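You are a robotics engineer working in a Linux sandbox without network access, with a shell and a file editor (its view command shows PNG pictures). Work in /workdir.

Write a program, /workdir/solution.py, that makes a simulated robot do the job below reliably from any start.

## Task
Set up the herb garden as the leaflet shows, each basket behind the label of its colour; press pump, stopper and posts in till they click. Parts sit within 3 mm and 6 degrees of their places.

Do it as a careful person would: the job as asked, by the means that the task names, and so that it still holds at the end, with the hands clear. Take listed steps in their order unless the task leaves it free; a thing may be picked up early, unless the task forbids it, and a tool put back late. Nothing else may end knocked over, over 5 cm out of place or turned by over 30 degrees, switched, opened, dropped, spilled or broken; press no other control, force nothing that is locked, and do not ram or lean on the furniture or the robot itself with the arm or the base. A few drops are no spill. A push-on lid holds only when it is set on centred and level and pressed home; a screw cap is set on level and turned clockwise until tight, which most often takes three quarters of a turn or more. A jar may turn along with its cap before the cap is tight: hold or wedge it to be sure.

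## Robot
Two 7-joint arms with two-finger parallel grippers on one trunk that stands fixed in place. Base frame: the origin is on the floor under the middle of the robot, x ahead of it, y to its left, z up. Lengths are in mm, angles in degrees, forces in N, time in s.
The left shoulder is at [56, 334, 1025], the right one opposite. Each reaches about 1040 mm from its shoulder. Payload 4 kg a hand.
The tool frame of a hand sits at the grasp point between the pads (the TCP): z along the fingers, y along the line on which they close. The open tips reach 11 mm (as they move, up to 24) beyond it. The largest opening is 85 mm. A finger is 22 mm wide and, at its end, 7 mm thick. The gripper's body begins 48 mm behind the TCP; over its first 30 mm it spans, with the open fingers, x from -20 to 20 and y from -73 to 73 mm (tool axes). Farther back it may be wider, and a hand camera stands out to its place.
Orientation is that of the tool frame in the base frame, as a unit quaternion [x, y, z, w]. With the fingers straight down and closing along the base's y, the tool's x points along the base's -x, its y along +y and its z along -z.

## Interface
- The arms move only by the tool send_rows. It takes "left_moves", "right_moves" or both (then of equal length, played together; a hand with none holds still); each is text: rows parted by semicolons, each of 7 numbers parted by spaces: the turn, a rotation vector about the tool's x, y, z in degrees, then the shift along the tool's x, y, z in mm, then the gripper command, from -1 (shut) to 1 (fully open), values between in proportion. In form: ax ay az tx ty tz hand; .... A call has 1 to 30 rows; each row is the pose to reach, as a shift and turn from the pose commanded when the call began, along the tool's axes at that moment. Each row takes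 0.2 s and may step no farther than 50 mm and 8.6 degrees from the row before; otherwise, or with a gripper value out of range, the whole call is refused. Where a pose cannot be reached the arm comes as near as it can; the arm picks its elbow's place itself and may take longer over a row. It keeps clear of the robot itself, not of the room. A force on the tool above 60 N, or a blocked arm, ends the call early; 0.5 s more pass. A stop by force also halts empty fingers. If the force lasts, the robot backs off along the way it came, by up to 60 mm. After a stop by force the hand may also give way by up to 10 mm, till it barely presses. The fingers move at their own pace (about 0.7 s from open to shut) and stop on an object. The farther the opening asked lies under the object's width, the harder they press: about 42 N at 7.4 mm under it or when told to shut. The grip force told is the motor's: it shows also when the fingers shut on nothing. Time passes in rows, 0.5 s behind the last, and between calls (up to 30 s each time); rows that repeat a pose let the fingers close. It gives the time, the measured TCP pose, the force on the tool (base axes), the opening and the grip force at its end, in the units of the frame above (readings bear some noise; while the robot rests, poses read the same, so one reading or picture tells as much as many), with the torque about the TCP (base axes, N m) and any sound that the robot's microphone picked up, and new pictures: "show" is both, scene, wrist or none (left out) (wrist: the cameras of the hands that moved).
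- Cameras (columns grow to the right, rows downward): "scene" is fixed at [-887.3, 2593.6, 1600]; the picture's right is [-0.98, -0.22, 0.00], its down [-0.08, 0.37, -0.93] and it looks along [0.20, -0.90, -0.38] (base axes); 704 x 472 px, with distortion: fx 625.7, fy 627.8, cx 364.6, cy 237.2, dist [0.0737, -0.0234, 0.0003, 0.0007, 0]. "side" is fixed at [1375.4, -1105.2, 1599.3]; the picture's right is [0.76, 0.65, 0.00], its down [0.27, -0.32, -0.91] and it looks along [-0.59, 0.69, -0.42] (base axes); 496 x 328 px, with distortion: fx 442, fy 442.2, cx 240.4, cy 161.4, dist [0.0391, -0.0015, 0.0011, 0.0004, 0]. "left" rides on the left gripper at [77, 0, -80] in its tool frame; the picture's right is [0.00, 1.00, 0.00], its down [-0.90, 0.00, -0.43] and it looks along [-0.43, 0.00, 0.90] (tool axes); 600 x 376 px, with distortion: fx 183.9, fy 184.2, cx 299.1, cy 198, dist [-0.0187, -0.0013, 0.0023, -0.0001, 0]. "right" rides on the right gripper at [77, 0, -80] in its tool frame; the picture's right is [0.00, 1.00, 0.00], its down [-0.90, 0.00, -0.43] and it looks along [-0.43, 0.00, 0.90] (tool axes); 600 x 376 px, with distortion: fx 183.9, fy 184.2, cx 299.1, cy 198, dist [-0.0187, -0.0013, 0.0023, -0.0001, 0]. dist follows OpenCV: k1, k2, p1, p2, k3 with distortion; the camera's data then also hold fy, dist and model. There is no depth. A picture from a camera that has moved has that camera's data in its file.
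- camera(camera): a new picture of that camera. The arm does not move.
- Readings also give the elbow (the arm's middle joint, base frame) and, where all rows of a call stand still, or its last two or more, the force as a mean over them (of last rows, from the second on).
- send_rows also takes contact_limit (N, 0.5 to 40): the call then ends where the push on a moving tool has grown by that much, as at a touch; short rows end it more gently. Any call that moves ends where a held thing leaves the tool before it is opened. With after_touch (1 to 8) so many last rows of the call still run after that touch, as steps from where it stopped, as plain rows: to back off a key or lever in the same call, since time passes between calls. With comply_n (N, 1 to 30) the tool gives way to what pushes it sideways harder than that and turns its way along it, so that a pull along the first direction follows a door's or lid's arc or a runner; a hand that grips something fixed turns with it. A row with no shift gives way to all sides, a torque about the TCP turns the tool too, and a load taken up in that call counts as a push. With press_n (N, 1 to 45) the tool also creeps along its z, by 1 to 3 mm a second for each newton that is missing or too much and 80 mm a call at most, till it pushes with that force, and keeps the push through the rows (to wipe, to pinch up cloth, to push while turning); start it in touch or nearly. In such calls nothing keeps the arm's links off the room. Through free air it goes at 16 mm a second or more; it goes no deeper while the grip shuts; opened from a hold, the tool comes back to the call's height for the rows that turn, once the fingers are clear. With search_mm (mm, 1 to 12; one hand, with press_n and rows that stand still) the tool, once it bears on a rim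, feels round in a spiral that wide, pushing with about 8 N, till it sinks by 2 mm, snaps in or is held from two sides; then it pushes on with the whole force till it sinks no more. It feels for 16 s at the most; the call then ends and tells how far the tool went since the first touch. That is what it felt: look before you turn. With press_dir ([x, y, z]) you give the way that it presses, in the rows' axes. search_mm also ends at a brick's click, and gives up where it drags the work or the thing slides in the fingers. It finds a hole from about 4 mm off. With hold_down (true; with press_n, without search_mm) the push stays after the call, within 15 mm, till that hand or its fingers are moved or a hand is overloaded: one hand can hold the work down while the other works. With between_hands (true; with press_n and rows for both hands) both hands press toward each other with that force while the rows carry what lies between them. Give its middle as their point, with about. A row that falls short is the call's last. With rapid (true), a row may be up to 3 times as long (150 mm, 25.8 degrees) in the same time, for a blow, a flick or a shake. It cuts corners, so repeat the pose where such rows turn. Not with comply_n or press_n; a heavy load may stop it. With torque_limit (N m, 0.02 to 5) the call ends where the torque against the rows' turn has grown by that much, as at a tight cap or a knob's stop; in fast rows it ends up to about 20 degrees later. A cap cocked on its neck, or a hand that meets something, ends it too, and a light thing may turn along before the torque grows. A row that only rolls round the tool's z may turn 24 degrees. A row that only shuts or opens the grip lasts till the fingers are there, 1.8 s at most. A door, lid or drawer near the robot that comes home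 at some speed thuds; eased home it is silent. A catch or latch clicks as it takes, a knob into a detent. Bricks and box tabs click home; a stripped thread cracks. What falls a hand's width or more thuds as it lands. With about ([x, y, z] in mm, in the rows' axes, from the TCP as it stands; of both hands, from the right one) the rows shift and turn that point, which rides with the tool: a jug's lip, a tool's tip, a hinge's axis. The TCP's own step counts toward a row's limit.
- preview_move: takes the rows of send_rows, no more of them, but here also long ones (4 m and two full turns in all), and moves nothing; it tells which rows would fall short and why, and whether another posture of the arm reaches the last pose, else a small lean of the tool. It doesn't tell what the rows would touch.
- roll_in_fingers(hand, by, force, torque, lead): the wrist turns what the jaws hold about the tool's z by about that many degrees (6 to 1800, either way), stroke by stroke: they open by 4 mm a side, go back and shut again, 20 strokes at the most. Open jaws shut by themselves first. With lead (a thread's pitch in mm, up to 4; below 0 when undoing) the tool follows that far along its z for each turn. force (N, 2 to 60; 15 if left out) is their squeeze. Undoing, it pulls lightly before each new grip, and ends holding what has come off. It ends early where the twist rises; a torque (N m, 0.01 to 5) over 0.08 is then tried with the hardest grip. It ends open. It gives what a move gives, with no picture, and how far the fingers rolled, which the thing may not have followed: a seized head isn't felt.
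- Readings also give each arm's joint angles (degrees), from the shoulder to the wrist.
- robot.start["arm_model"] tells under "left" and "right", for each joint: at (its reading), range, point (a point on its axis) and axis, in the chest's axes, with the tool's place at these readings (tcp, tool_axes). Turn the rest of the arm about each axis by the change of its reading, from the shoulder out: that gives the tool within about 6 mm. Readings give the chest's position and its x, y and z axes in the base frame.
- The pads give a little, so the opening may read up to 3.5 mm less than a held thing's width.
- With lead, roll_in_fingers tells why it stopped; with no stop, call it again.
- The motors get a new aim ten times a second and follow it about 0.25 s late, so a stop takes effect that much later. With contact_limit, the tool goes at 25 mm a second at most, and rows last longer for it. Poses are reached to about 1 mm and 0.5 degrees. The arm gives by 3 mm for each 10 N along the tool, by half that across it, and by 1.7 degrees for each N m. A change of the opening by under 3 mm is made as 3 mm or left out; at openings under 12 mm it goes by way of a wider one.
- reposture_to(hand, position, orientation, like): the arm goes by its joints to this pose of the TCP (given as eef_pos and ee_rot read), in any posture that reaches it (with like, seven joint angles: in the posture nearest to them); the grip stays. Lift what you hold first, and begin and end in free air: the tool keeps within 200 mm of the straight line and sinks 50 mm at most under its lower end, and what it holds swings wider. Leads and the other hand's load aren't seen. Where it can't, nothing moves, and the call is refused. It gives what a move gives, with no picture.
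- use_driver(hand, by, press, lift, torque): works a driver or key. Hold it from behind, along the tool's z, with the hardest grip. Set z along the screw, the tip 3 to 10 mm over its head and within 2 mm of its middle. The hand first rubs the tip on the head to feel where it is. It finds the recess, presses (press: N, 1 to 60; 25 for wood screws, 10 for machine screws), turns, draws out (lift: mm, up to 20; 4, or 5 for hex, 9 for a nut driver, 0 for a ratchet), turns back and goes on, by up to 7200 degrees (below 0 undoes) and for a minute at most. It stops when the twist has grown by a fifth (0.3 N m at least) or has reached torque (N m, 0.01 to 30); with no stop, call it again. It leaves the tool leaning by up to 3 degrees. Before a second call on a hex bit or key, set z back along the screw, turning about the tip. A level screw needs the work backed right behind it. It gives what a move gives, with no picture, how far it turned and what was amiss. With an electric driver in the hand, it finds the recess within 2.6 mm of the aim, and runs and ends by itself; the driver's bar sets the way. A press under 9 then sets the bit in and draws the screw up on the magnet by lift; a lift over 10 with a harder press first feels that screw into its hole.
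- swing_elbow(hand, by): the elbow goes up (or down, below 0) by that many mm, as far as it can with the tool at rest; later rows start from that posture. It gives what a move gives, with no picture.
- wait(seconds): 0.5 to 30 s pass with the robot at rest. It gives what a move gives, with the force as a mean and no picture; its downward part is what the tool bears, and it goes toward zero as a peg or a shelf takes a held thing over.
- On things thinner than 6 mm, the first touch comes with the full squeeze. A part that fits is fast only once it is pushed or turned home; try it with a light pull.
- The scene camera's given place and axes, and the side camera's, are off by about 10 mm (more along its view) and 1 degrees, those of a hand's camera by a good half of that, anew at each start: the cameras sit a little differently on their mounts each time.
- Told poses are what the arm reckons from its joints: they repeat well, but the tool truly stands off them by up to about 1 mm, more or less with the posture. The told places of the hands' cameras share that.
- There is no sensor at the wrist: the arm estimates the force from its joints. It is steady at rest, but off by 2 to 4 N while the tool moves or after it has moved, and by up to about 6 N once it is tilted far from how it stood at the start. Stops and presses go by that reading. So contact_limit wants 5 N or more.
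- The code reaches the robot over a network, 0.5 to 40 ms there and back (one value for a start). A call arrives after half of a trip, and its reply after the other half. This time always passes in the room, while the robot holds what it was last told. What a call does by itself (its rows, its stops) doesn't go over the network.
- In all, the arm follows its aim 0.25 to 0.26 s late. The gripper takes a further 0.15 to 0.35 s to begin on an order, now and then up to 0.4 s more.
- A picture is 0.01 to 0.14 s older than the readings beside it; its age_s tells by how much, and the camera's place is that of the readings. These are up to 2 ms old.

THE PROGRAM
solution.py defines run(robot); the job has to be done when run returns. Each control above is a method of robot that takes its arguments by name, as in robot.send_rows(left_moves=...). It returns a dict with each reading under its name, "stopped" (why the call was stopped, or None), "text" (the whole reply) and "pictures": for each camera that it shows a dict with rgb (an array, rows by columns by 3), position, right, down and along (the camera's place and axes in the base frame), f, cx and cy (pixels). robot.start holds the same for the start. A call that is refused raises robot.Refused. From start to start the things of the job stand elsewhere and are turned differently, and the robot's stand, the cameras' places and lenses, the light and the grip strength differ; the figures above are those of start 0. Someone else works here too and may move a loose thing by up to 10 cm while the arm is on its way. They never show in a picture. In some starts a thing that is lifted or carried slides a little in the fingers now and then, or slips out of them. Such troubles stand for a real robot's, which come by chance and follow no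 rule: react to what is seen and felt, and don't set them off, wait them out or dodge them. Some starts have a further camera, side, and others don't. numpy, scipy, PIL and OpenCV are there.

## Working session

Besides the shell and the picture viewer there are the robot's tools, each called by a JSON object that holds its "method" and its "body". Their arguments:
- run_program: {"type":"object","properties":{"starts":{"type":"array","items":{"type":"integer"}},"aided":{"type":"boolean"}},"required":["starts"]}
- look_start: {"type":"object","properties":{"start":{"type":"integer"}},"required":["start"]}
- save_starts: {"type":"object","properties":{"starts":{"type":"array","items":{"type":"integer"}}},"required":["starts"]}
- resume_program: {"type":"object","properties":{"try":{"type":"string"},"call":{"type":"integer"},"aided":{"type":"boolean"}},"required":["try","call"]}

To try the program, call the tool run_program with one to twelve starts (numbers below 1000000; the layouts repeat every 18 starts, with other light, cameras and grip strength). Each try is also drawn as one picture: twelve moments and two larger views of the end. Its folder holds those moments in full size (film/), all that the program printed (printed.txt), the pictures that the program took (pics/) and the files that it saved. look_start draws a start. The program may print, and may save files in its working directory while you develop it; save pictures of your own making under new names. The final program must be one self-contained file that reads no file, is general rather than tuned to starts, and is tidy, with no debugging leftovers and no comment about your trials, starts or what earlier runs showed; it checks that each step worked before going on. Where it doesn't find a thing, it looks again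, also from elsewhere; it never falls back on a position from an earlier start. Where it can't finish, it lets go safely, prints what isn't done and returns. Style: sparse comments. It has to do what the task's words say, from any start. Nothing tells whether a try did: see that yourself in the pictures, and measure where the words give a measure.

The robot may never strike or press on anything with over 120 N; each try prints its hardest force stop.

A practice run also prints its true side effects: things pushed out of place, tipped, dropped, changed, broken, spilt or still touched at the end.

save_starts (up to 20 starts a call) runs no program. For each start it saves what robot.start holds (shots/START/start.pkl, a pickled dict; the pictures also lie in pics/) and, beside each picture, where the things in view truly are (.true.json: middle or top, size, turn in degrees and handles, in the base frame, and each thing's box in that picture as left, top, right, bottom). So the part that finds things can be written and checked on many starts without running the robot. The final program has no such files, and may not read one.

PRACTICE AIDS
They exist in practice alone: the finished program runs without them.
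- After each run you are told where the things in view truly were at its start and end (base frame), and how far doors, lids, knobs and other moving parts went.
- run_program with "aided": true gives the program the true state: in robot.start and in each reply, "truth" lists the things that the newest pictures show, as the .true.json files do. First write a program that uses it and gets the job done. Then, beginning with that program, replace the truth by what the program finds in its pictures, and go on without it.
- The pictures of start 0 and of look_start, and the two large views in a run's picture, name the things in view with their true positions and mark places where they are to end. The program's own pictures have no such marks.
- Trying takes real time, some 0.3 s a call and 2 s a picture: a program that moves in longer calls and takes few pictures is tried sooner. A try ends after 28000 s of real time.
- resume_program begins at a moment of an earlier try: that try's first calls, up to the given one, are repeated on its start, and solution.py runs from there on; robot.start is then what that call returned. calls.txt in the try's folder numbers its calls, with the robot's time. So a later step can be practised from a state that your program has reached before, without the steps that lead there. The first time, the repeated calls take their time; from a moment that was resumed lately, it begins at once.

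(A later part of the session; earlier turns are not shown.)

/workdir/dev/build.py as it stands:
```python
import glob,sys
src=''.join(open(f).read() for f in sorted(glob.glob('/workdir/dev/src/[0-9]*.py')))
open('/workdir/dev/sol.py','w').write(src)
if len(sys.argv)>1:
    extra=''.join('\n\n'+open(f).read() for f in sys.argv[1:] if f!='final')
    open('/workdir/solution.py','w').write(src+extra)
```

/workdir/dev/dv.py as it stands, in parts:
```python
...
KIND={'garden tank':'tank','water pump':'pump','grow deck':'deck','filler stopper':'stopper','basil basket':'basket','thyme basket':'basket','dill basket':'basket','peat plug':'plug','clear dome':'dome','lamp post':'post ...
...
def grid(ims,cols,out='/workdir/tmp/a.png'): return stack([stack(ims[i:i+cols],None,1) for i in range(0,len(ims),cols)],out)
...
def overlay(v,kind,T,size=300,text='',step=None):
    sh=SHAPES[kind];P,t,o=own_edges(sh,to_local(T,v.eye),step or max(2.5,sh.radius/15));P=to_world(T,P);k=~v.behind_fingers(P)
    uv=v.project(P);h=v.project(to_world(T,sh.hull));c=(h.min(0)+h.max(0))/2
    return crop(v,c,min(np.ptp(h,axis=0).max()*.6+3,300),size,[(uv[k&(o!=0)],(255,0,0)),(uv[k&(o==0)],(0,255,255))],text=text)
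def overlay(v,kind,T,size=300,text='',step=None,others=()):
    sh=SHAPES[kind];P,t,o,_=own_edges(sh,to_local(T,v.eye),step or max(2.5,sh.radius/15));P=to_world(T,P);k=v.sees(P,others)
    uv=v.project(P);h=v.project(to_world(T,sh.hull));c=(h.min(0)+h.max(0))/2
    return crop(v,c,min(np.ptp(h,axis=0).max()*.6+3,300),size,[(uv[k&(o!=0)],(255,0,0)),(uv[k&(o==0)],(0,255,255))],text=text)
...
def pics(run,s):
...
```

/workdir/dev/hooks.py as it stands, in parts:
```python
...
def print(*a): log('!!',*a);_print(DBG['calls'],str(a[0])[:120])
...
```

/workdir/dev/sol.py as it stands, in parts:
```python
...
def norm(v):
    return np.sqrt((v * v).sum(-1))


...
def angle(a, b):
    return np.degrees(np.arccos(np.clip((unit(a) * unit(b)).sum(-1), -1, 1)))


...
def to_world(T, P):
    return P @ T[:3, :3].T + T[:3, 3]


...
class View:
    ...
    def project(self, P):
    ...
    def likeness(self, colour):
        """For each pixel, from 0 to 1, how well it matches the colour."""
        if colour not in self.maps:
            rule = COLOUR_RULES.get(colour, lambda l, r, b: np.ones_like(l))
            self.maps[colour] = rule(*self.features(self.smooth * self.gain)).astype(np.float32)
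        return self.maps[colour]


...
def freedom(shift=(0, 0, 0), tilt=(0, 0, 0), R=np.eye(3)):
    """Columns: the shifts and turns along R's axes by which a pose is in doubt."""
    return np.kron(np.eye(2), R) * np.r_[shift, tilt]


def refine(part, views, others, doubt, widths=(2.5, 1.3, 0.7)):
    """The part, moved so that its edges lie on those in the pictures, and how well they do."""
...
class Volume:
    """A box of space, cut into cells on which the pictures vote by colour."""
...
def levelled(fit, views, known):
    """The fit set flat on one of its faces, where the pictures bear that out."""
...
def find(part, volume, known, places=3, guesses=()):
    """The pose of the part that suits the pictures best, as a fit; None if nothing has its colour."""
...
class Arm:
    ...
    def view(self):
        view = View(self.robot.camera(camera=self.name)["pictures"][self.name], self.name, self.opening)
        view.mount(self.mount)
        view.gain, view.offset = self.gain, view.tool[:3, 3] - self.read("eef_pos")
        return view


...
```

View /workdir/runs/030_start35/film.png

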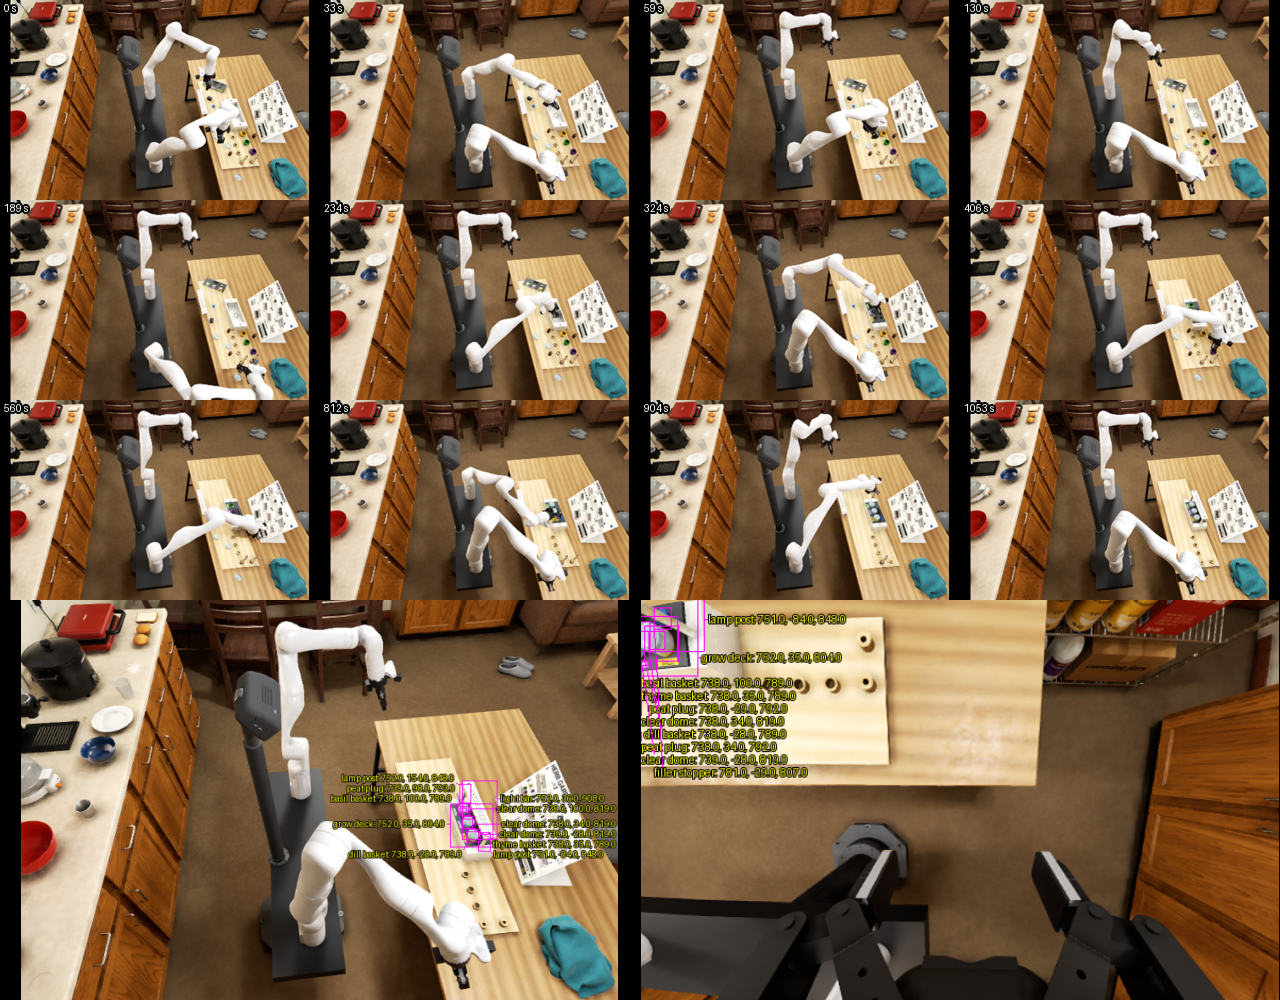

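```bash
cd /workdir/dev; cat > slides.py <<'E'
import sys,re,glob,numpy as np
for f in sys.argv[1:]:
    out=[];p=None
    for l in open(f):
        m=re.search(r'(\w+) (\d\.\d+)/\d+ TRUE\[(.*?)\] tilt (\d+)/(\d+)',l)
        if not m: continue
        v=np.array(m[3].split(),float);t=int(m[4])-int(m[5])
        if 'picked' in l: p=v;s=m[2]
        elif np.linalg.norm((v-p)[[0,2]])>2.6 or abs(t)>3: out.append('%s %s s%s>%s %s>%s t%d'%(l.split()[0],m[1],s,m[2],p,v,t))
    print(f.split('/')[-2],*out,sep='\n   ')
E
python slides.py ../runs/029*/log.txt ../runs/025*/printed.txt
cat > t_a.py <<'E'
from dv import *
def tr(V,p):
    return min([t for v in V for t in v.truth if KIND.get(t['name'])==p.kind],key=lambda t:norm(p.centre-t['centre']))
def show(f,t): return '%.1f t%+.0f s%.2f'%(norm(f.centre-t['centre']),angle(f.T[:3,2],Z)-t['tilt'],f.score)
for a in sys.argv[1:]:
    run,s=map(int,a.split(':'));V=pics(run,s)
    for i,v in enumerate(V):
        if v.tag=='pick' and v.held and v.held.kind in('plug','dome','pump') and V[i-2].tag=='look':
            views=V[i-3:i-1];S=views[0].parts
            part=min([p for p in S if p.kind==v.held.kind],key=lambda p:norm(p.centre-v.held.centre));others=[p for p in S if p is not part]
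            fit=refine(part, views, others, freedom((4, 4, 3), (6, 6, 6)), (5, 2.5, 1.3, 0.7));t=tr(views,fit)
            old=sorted(V[:16],key=lambda view: norm(view.eye - part.centre))[:4] if run!=30 and min([norm(part.centre-x['centre']) for w in V[:16] for x in w.truth if KIND.get(x['name'])==part.kind])<4 else []
            best=find(part, Volume(views+old, fit.centre - 50, fit.centre + 50), others, 1, [fit.T])
            f2=levelled(refine(best, views, others, freedom((3, 3, 3), (3, 3, 3))),views,others)
            b2=find(part, Volume(views, fit.centre - 50, fit.centre + 50), others, 1, [fit.T])
            print(a,i,part.kind,t['tilt'],len(old),'| now',show(levelled(fit,views,others),t),'| best',show(best,t),'| final',show(f2,t),'| two',show(b2,t),flush=True)
E
python t_a.py 30:35 29:7 29:24 > ../tmp/o1 2>&1 & sleep 2; python t_a.py 25:1 25:8 29:35; wait; cat ../tmp/o1
```

```text
029_start24
029_start31
   [243 pump s0.67>0.42 [ 1.2 -0.5 -0.6]>[-1.5  0.6 -0.7] t5
   [268 pump s0.67>0.27 [ 1.2 -0.5 -0.6]>[-0.4  0.8 -0.8] t7
   [294 pump s0.67>0.40 [ 1.2 -0.5 -0.6]>[0.1 0.3 0.1] t7
029_start35
029_start7
025_start1
   [480 dome s0.62>0.42 [ 0.9  1.6 -2.7]>[ 0.1  0.2 -3. ] t9
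025_start3
025_start7
025_start8
   [538 dome s0.76>0.44 [-0.3 -0.3 -1.2]>[ 0.2 -1.4 -1.2] t7
25:1 19 pump 90 4 | now 1.5 t-0 s0.81 | best 1.4 t-0 s0.75 | final 1.5 t-0 s0.81 | two 1.5 t-0 s0.80
25:1 24 pump 90 0 | now 1.5 t+0 s0.73 | best 1.5 t-0 s0.73 | final 1.5 t+0 s0.72 | two 1.5 t-0 s0.73
25:1 62 plug 0 4 | now 1.7 t+0 s0.70 | best 1.6 t+0 s0.73 | final 1.7 t+0 s0.70 | two 1.7 t+0 s0.70
25:1 69 plug 0 4 | now 1.7 t+1 s0.74 | best 1.4 t+0 s0.74 | final 1.6 t+1 s0.73 | two 1.7 t+1 s0.74
25:1 76 plug 0 4 | now 1.5 t+0 s0.75 | best 1.7 t+0 s0.77 | final 1.5 t+0 s0.75 | two 1.5 t+0 s0.75
25:1 83 dome 0 4 | now 1.5 t+0 s0.77 | best 1.6 t+0 s0.75 | final 1.5 t+0 s0.76 | two 1.5 t+0 s0.77
25:1 90 dome 0 4 | now 1.3 t+0 s0.71 | best 1.4 t+0 s0.57 | final 1.3 t+0 s0.71 | two 1.4 t+0 s0.70
25:1 97 dome 17 4 | now 3.1 t+9 s0.67 | best 1.5 t+1 s0.75 | final 1.2 t-0 s0.72 | two 1.2 t-4 s0.63
25:8 19 pump 90 4 | now 1.8 t+0 s0.59 | best 1.4 t+0 s0.54 | final 1.8 t+0 s0.59 | two 1.8 t-0 s0.59
25:8 24 pump 90 0 | now 0.7 t+0 s0.73 | best 0.7 t-0 s0.73 | final 0.7 t-0 s0.73 | two 0.7 t-0 s0.73
25:8 86 plug 0 4 | now 1.5 t+0 s0.70 | best 1.4 t+0 s0.73 | final 1.5 t+0 s0.70 | two 1.5 t+0 s0.70
25:8 93 plug 0 4 | now 1.4 t+0 s0.64 | best 1.4 t+0 s0.66 | final 1.4 t+0 s0.64 | two 1.4 t+0 s0.64
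25:8 100 plug 0 4 | now 1.4 t+0 s0.77 | best 1.4 t+0 s0.75 | final 1.4 t+0 s0.77 | two 1.4 t+0 s0.77
25:8 107 dome 0 4 | now 0.9 t+0 s0.67 | best 0.9 t+0 s0.66 | final 0.9 t+0 s0.68 | two 0.9 t+0 s0.66
25:8 114 dome 0 4 | now 0.9 t+0 s0.63 | best 0.9 t+0 s0.66 | final 0.9 t+0 s0.62 | two 1.0 t+0 s0.63
25:8 121 dome 0 4 | now 2.1 t+7 s0.68 | best 1.8 t+0 s0.63 | final 2.2 t+5 s0.67 | two 2.1 t+6 s0.67
29:35 19 pump 90 4 | now 1.9 t+0 s0.74 | best 1.6 t-0 s0.70 | final 1.9 t-0 s0.74 | two 1.9 t+0 s0.74
29:35 39 pump 90 0 | now 1.1 t+0 s0.70 | best 1.1 t+0 s0.70 | final 1.1 t+0 s0.70 | two 1.1 t+0 s0.70
29:35 79 plug 0 4 | now 1.4 t+0 s0.59 | best 1.3 t+0 s0.64 | final 1.4 t+0 s0.59 | two 1.4 t+0 s0.59
29:35 86 plug 0 4 | now 2.3 t+0 s0.78 | best 2.2 t+0 s0.76 | final 2.3 t+0 s0.79 | two 2.3 t+0 s0.78
29:35 93 plug 0 4 | now 1.8 t+0 s0.74 | best 1.7 t+0 s0.74 | final 1.8 t+0 s0.75 | two 1.8 t+0 s0.74
29:35 100 dome 0 4 | now 1.3 t+0 s0.56 | best 1.4 t+0 s0.47 | final 1.3 t+0 s0.56 | two 1.2 t+0 s0.56
29:35 107 dome 0 4 | now 1.5 t+0 s0.61 | best 1.6 t+0 s0.51 | final 1.5 t+0 s0.60 | two 1.5 t+0 s0.60
29:35 114 dome 180 4 | now 2.3 t+0 s0.62 | best 2.4 t+0 s0.62 | final 2.3 t+0 s0.62 | two 2.3 t+0 s0.61
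30:35 5 dome 180 0 | now 2.5 t+0 s0.62 | best 2.5 t+0 s0.62 | final 2.5 t+0 s0.62 | two 2.5 t+0 s0.62
30:35 10 dome 180 0 | now 2.5 t+0 s0.49 | best 2.5 t+0 s0.48 | final 2.5 t+0 s0.49 | two 2.5 t+0 s0.48
30:35 15 dome 0 0 | now 1.3 t+23 s0.42 | best 2.0 t+0 s0.52 | final 2.0 t+0 s0.51 | two 2.0 t+0 s0.52
29:7 19 pump 0 4 | now 0.6 t+0 s0.64 | best 0.8 t+0 s0.60 | final 0.6 t+0 s0.63 | two 0.6 t+0 s0.64
29:7 62 plug 0 4 | now 0.9 t+0 s0.64 | best 0.8 t+0 s0.58 | final 0.9 t+0 s0.64 | two 1.0 t+0 s0.63
29:7 69 plug 0 4 | now 1.7 t+0 s0.59 | best 1.4 t+0 s0.56 | final 1.6 t+0 s0.59 | two 1.7 t+0 s0.58
29:7 76 plug 84 4 | now 2.4 t-0 s0.42 | best 2.1 t-1 s0.43 | final 2.4 t-1 s0.41 | two 2.4 t+0 s0.42
29:7 81 plug 84 0 | now 1.0 t-2 s0.38 | best 1.0 t-2 s0.39 | final 1.0 t-2 s0.39 | two 1.0 t-2 s0.39
29:7 88 dome 0 4 | now 0.6 t+0 s0.71 | best 0.5 t+0 s0.66 | final 0.6 t+0 s0.71 | two 0.6 t+0 s0.71
29:7 95 dome 0 4 | now 1.2 t+0 s0.73 | best 1.2 t+0 s0.63 | final 1.2 t+0 s0.73 | two 1.2 t+0 s0.73
29:7 102 dome 0 4 | now 1.0 t+0 s0.71 | best 1.0 t+0 s0.72 | final 1.0 t+0 s0.72 | two 1.0 t+0 s0.72
29:24 19 pump 90 4 | now 1.8 t+0 s0.62 | best 1.8 t+0 s0.64 | final 1.9 t+0 s0.63 | two 1.8 t+0 s0.62
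29:24 62 plug 0 4 | now 0.7 t+0 s0.66 | best 0.3 t+0 s0.65 | final 0.6 t+0 s0.66 | two 0.7 t+0 s0.67
29:24 69 plug 0 4 | now 1.0 t+0 s0.75 | best 1.3 t+0 s0.75 | final 1.0 t+0 s0.75 | two 1.0 t+0 s0.75
29:24 76 plug 0 4 | now 0.8 t+0 s0.79 | best 0.4 t+0 s0.76 | final 0.8 t+0 s0.79 | two 0.8 t+0 s0.78
29:24 83 dome 0 4 | now 1.4 t+0 s0.57 | best 1.3 t+0 s0.59 | final 1.4 t+0 s0.57 | two 1.4 t+0 s0.57
29:24 90 dome 0 4 | now 0.7 t+0 s0.57 | best 0.8 t+0 s0.59 | final 0.6 t+0 s0.57 | two 0.7 t+0 s0.56
29:24 97 dome 0 4 | now 0.8 t+0 s0.61 | best 1.8 t+0 s0.59 | final 0.8 t+0 s0.61 | two 0.8 t+0 s0.61
```

```bash
cd /workdir/dev; cat > t_a.py <<'E'
from dv import *
V=pics(29,7);ims=[]
for i in (76,81,69):
    v=V[i];views=V[i-3:i-1];S=views[0].parts
    part=min([p for p in S if p.kind==v.held.kind],key=lambda p:norm(p.centre-v.held.centre));others=[p for p in S if p is not part]
    fit=refine(part, views, others, freedom((4, 4, 3), (6, 6, 6)), (5, 2.5, 1.3, 0.7))
    for w in views:
        ims.append(overlay(w,'plug',fit.T,330,'%.2f'%refine(fit,[w],others,freedom((.1,.1,.1)),(.7,)).score,others=others))
        h=w.project(to_world(fit.T,fit.shape.hull));c=(h.min(0)+h.max(0))/2;n=int(np.ptp(h,axis=0).max()*1.2+6)
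        ims.append(np.repeat(cv2.resize(cv2.getRectSubPix(w.likeness('brown'),(n,n),tuple(c)),(330,330))[...,None]*255,3,2).astype(np.uint8))
grid(ims,4)
E
python t_a.py
```

```text
(no output)
```

View /workdir/tmp/a.png

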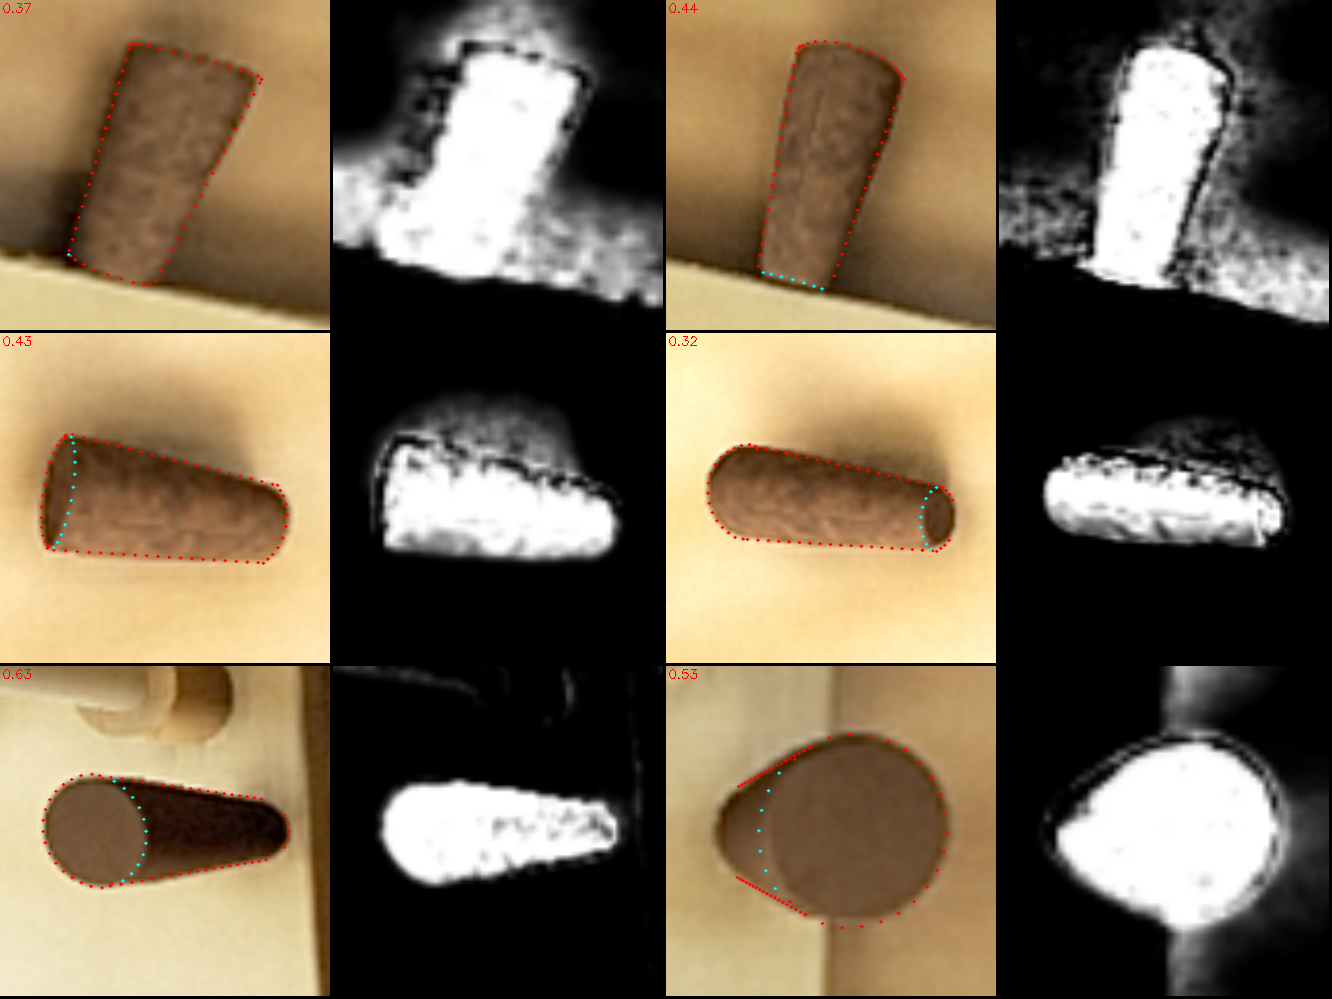

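```bash
cd /workdir && wc -l dev/src/* && cat dev/src/10_geometry* dev/src/20_parts*
```

```text
  202 dev/src/10_geometry.py
   91 dev/src/20_parts.py
   56 dev/src/30_hand.py
  150 dev/src/40_view.py
   71 dev/src/45_calibrate.py
   94 dev/src/50_fit.py
  164 dev/src/55_find.py
  225 dev/src/60_plan.py
  167 dev/src/70_arm.py
  420 dev/src/80_job.py
 1640 total
"""Sets up the herb garden: pump, deck, stopper, baskets, plugs, domes, posts, light bar.

Units are mm, degrees and N. Poses are 4x4 matrices. A part's own frame has its origin
in the middle of its foot and, in the finished garden, the axes of the tank.
"""
import collections
import contextlib
import functools
import itertools
import re

import cv2
import numpy as np
from scipy import ndimage
from scipy.optimize import least_squares
from scipy.spatial.transform import Rotation

X, Y, Z = np.eye(3)
HANDS = ("left", "right")


# ---------------------------------------------------------------- geometry

def vec(*values):
    return np.array(values, float)


def norm(v):
    return np.sqrt((v * v).sum(-1))


def unit(v):
    return v / np.maximum(norm(v), 1e-9)[..., None]


def turn(rotvec):
    return Rotation.from_rotvec(rotvec, degrees=True).as_matrix()


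def rotvec_of(R):
    return Rotation.from_matrix(R).as_rotvec(degrees=True)


def angle(a, b):
    return np.degrees(np.arccos(np.clip((unit(a) * unit(b)).sum(-1), -1, 1)))


def swing(a, b):
    """The shortest rotation that takes direction a to direction b."""
    axis = np.cross(a, b)
    return turn((unit(axis) if norm(axis) > 1e-9 else Y) * angle(a, b))


def pose(p=(0, 0, 0), R=np.eye(3)):
    T = np.eye(4)
    T[:3, :3], T[:3, 3] = R, p
    return T


def inverse(T):
    return pose(-T[:3, 3] @ T[:3, :3], T[:3, :3].T)


def shifted(T, by):
    return pose(T[:3, 3] + by, T[:3, :3])


def to_world(T, P):
    return P @ T[:3, :3].T + T[:3, 3]


def to_local(T, P):
    return (P - T[:3, 3]) @ T[:3, :3]


def spread(a, b, step):
    n = max(int(round(abs(b - a) / step)), 1)
    return a + (b - a) * (np.arange(n) + 0.5) / n


def slab(origin, way, low, high):
    way = np.where(np.abs(way) < 1e-9, 1e-9, way)
    a, b = (low - origin) / way, (high - origin) / way
    return np.minimum(a, b), np.maximum(a, b)


class Box:
    def __init__(self, half_x, half_y, z0, z1, at=(0, 0), colour=None):
        self.centre = vec(*at, (z0 + z1) / 2)
        self.half = vec(half_x, half_y, (z1 - z0) / 2)
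        self.colour = colour

    def distance(self, P):
        q = np.abs(P - self.centre) - self.half
        return norm(np.maximum(q, 0)) + np.minimum(q.max(-1), 0)

    def span(self, eye, way, grow):
        """Where the rays eye + t * way enter and leave."""
        a, b = slab(eye - self.centre, way, -self.half - grow, self.half + grow)
        return a.max(-1), b.min(-1)

    def hull(self):
        return self.centre + self.half * vec(*itertools.product((-1, 1), repeat=3))

    def edges(self, eye, step):
        points, tangents = [], []
        for i, a, b in itertools.product(range(3), (-1, 1), (-1, 1)):
            if self.half[i] > 2.5:
                along = spread(1.5 - self.half[i], self.half[i] - 1.5, step)
                start = self.centre + np.roll([0, a, b], i) * self.half
                points.append(start + np.outer(along, np.eye(3)[i]))
                tangents.append(np.tile(np.eye(3)[i], (len(along), 1)))
        return np.vstack(points), np.vstack(tangents)


class Cone:
    def __init__(self, r0, r1, z0, z1, at=(0, 0), colour=None):
        self.r0, self.r1, self.z0, self.z1 = r0, r1, z0, z1
        self.at = vec(*at, 0)
        self.slope = (r1 - r0) / (z1 - z0)
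        self.colour = colour

    def radius(self, z):
        return self.r0 + self.slope * (z - self.z0)

    def distance(self, P):
        z = P[..., 2]
        r = np.hypot(P[..., 0] - self.at[0], P[..., 1] - self.at[1])
        a = r - self.radius(np.clip(z, self.z0, self.z1))
        b = np.maximum(self.z0 - z, z - self.z1)
        return np.hypot(np.maximum(a, 0), np.maximum(b, 0)) + np.minimum(np.maximum(a, b), 0)

    def span(self, eye, way, grow):
        o = eye - self.at
        t0, t1 = slab(o[..., 2], way[..., 2], self.z0 - grow, self.z1 + grow)
        r, dr = self.radius(o[..., 2]) + grow, self.slope * way[..., 2]
        a = way[..., 0] ** 2 + way[..., 1] ** 2 - dr ** 2
        a = np.where(np.abs(a) < 1e-9, 1e-9, a)
        b = way[..., 0] * o[..., 0] + way[..., 1] * o[..., 1] - r * dr
        root = b * b - a * (o[..., 0] ** 2 + o[..., 1] ** 2 - r * r)
        width = np.sqrt(np.maximum(root, 0)) / np.abs(a)
        near, far = -b / a - width, -b / a + width
        enter = np.where(a > 0, near, np.where(dr > 0, far, -np.inf))
        leave = np.where(a > 0, far, np.where(dr > 0, np.inf, near))
        return np.maximum(t0, enter), np.minimum(t1, leave)

    def ring(self, z, turns):
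        out = np.stack([np.cos(turns), np.sin(turns), 0 * turns], -1)
        return self.at + self.radius(z) * out + z * Z, np.cross(Z, out)

    def hull(self):
        turns = np.radians(np.arange(0, 360, 30))
        return np.vstack([self.ring(z, turns)[0] for z in (self.z0, self.z1)])

    def edges(self, eye, step):
        lines = [self.ring(z, spread(0, 2 * np.pi, min(step / self.radius(z), 0.5)))
                 for z in (self.z0, self.z1)]
        e = eye - self.at
        ratio = self.radius(e[2]) / max(np.hypot(e[0], e[1]), 1e-6)
        if abs(ratio) < 1:
            z = spread(self.z0, self.z1, step)
            for side in (-1, 1):
                t = np.arctan2(e[1], e[0]) + side * np.arccos(ratio)
                out = vec(np.cos(t), np.sin(t), 0)
                lines.append((self.at + np.outer(self.radius(z), out) + np.outer(z, Z),
                              np.tile(unit(Z + self.slope * out), (len(z), 1))))
        return np.vstack([p for p, _ in lines]), np.vstack([t for _, t in lines])


class Shape:
    """Solids less holes. Marks only show in pictures; walls stand in for the solids in collisions."""

    def __init__(self, solids, holes=(), marks=(), walls=None, rounding=0):
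        self.solids, self.holes, self.marks = list(solids), list(holes), list(marks)
        self.walls, self.rounding = walls or self.solids, rounding
        self.hull = np.vstack([s.hull() for s in self.solids])
        self.centre = (self.hull.min(0) + self.hull.max(0)) / 2
        self.size = np.ptp(self.hull, axis=0)
        self.radius = norm(self.hull - self.centre).max()

    def skin(self):
        """Points on the solids' edges and sides."""
        eyes = self.centre + 1000 * vec(X, Y)
        return np.vstack([self.hull] + [s.edges(eye, 7)[0] for s in self.solids for eye in eyes[:1 + isinstance(s, Cone)]])

    def distance(self, P):
        return np.min([s.distance(P) for s in self.walls], axis=0)

    def carved_distance(self, P):
        return np.max([np.min([s.distance(P) for s in self.solids], axis=0)] + [-h.distance(P) for h in self.holes], axis=0)

    def hits(self, eye, way, grow=0.0):
        """For each ray eye + t * way, the t and the index of the first solid that it meets."""
        gaps = [h.span(eye, way, 0.05 + abs(grow)) for h in self.holes]
        first = []
        for solid in self.solids:
            t0, t1 = solid.span(eye, way, grow)
            for a, b in gaps + gaps[:1]:
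                t0 = np.where((a <= t0) & (t0 < b), b, t0)
            first.append(np.where((t0 < t1) & (t1 > 0), t0, np.inf))
        return np.min(first, axis=0), np.argmin(first, axis=0)


# ---------------------------------------------------------------- the kit

TABLE_Z, BOARD_Z = 720.0, 732.0
POST_SEATS = [(0, 119), (0, -119)]
BASKET_SEATS = [(-14, 64), (-14, 0), (-14, -64)]
FILLER_SEAT = (30, -64)
CRADLE = (23.5, 0)
RINGS = [(15, -195), (15, -260), (15, -325)]
HOLDERS = [(15, -398), (90, -398)]
BASKET_COLOURS = ("green", "purple", "yellow")

RIBS = ([Box(1.5, 16, 6, 11, (CRADLE[0] + x, 0), "black") for x in (-15.3, 15.3)]
        + [Box(11, 1.5, 6, 11, (CRADLE[0], y), "black") for y in (-22.3, 22.3)])
SHAPES = {
    "tank": Shape(
        [Box(55, 136, 0, 65, colour="white")],
        [Box(47.6, 99.3, 6, 65)] + [Cone(5.6, 5.6, 46, 65, at) for at in POST_SEATS],
        RIBS,
        [Box(3.7, 136, 0, 65, (x, 0)) for x in (-51.3, 51.3)]
        + [Box(55, 18.4, 0, 65, (0, y)) for y in (-117.7, 117.7)] + [Box(55, 136, 0, 6), Box(26, 30, 6, 11, CRADLE)]),
    "pump": Shape([Box(12.7, 20, 0, 26, colour="black"), Cone(3.8, 3.8, 26, 36, colour="blue")], rounding=3),
    "deck": Shape(
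        [Box(53, 104, 7, 11, colour="grey"), Box(46.6, 98.3, 0, 7, colour="grey"),
         Box(5, 25, 11, 29, (30, 0), "grey")],
        [Box(43.6, 95.3, 0, 7), Cone(10.2, 10.2, 7, 11, FILLER_SEAT)]
        + [Cone(16.5, 16.5, 7, 11, at) for at in BASKET_SEATS],
        [Box(6, 21, 11, 11.1, (-44, y)) for _, y in BASKET_SEATS]),
    "stopper": Shape([Cone(9.5, 9.5, 0, 6, colour="blue"), Cone(14, 14, 6, 9, colour="blue"),
                      Cone(7, 7, 9, 22.5, colour="blue")]),
    "basket": Shape([Cone(12, 15.3, 0, 36), Cone(22.5, 22.5, 36, 39), Cone(18.4, 18.4, 39, 48.6)],
                    [Cone(10, 14.8, 4, 48.6)]),
    "plug": Shape([Cone(8.4, 12, 0, 46.6, colour="brown")], rounding=2.2),
    "dome": Shape([Cone(22.3, 22.3, 0, 21, colour="clear"), Cone(22.3, 19.5, 21, 26, colour="clear"),
                   Cone(19.5, 11, 26, 30, colour="clear")], [Cone(20, 20, 0, 20)]),
    "post": Shape([Cone(4.7, 4.7, 0, 18, colour="black"), Cone(7.5, 7.5, 18, 121, colour="metal"),
                   Cone(4.2, 4.2, 121, 132, colour="gold"), Cone(4.2, 2, 132, 138, colour="gold")]),
    "bar": Shape([Box(22, 135, 0, 16, colour="white")], [Cone(5.3, 5.3, 0, 16, at) for at in POST_SEATS],
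                 [Box(1, 90, 16, 16.1, (x, 0)) for x in (-8, 0, 8)]),
    "board": Shape([Box(140, 430, 0, 12)] + [Cone(13.5, 13.5, 12, 23, at) for at in RINGS]
                   + [Cone(13, 13, 12, 30, at) for at in HOLDERS],
                   [Cone(10, 10, 12, 23, at) for at in RINGS] + [Cone(6, 6, 12, 30, at) for at in HOLDERS]),
}
ROUND = ("stopper", "basket", "plug", "dome", "post")
CLICKING = ("pump", "stopper", "post")


class Part:
    def __init__(self, kind, colour=None, T=None):
        self.kind, self.colour, self.T = kind, colour, T
        self.shape = SHAPES[kind]
        self.name = f"{colour} {kind}" if colour else kind
        self.placed, self.base, self.on_base, self.views = False, None, None, []

    def at(self, T):
        return Part(self.kind, self.colour, T)

    def seat(self, base, T):
        self.placed, self.base, self.on_base, self.T = True, base, inverse(base.T) @ T, T

    @property
    def centre(self):
        return to_world(self.T, self.shape.centre)

    @property
    def colours(self):
        return [solid.colour or self.colour for solid in self.shape.solids]

    @property
    def key_colour(self):
        return "gold" if self.kind == "post" else self.colours[0]

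    def distance(self, P):
        return self.shape.distance(to_local(self.T, P))

    def hides(self, eye, P, grow=1.5):
        eye = to_local(self.T, eye)
        return self.shape.hits(eye, to_local(self.T, P) - eye, grow)[0] < 1


def symmetries(kind):
    """The turns about its z that leave a part looking the same."""
    step = 15 if kind in ROUND else 180 if kind in ("pump", "bar") else 360
    return np.array([pose(R=turn(yaw * Z)) for yaw in range(0, 360, step)])


def misplacement(part, T):
    """How far the part's ends lie from where they would be at pose T."""
    P = np.outer((0, 1), part.shape.size * Z) if part.kind in ROUND else part.shape.hull
    return min(norm(to_world(part.T, P) - to_world(T @ S, P)).max() for S in symmetries(part.kind)[:2])
```

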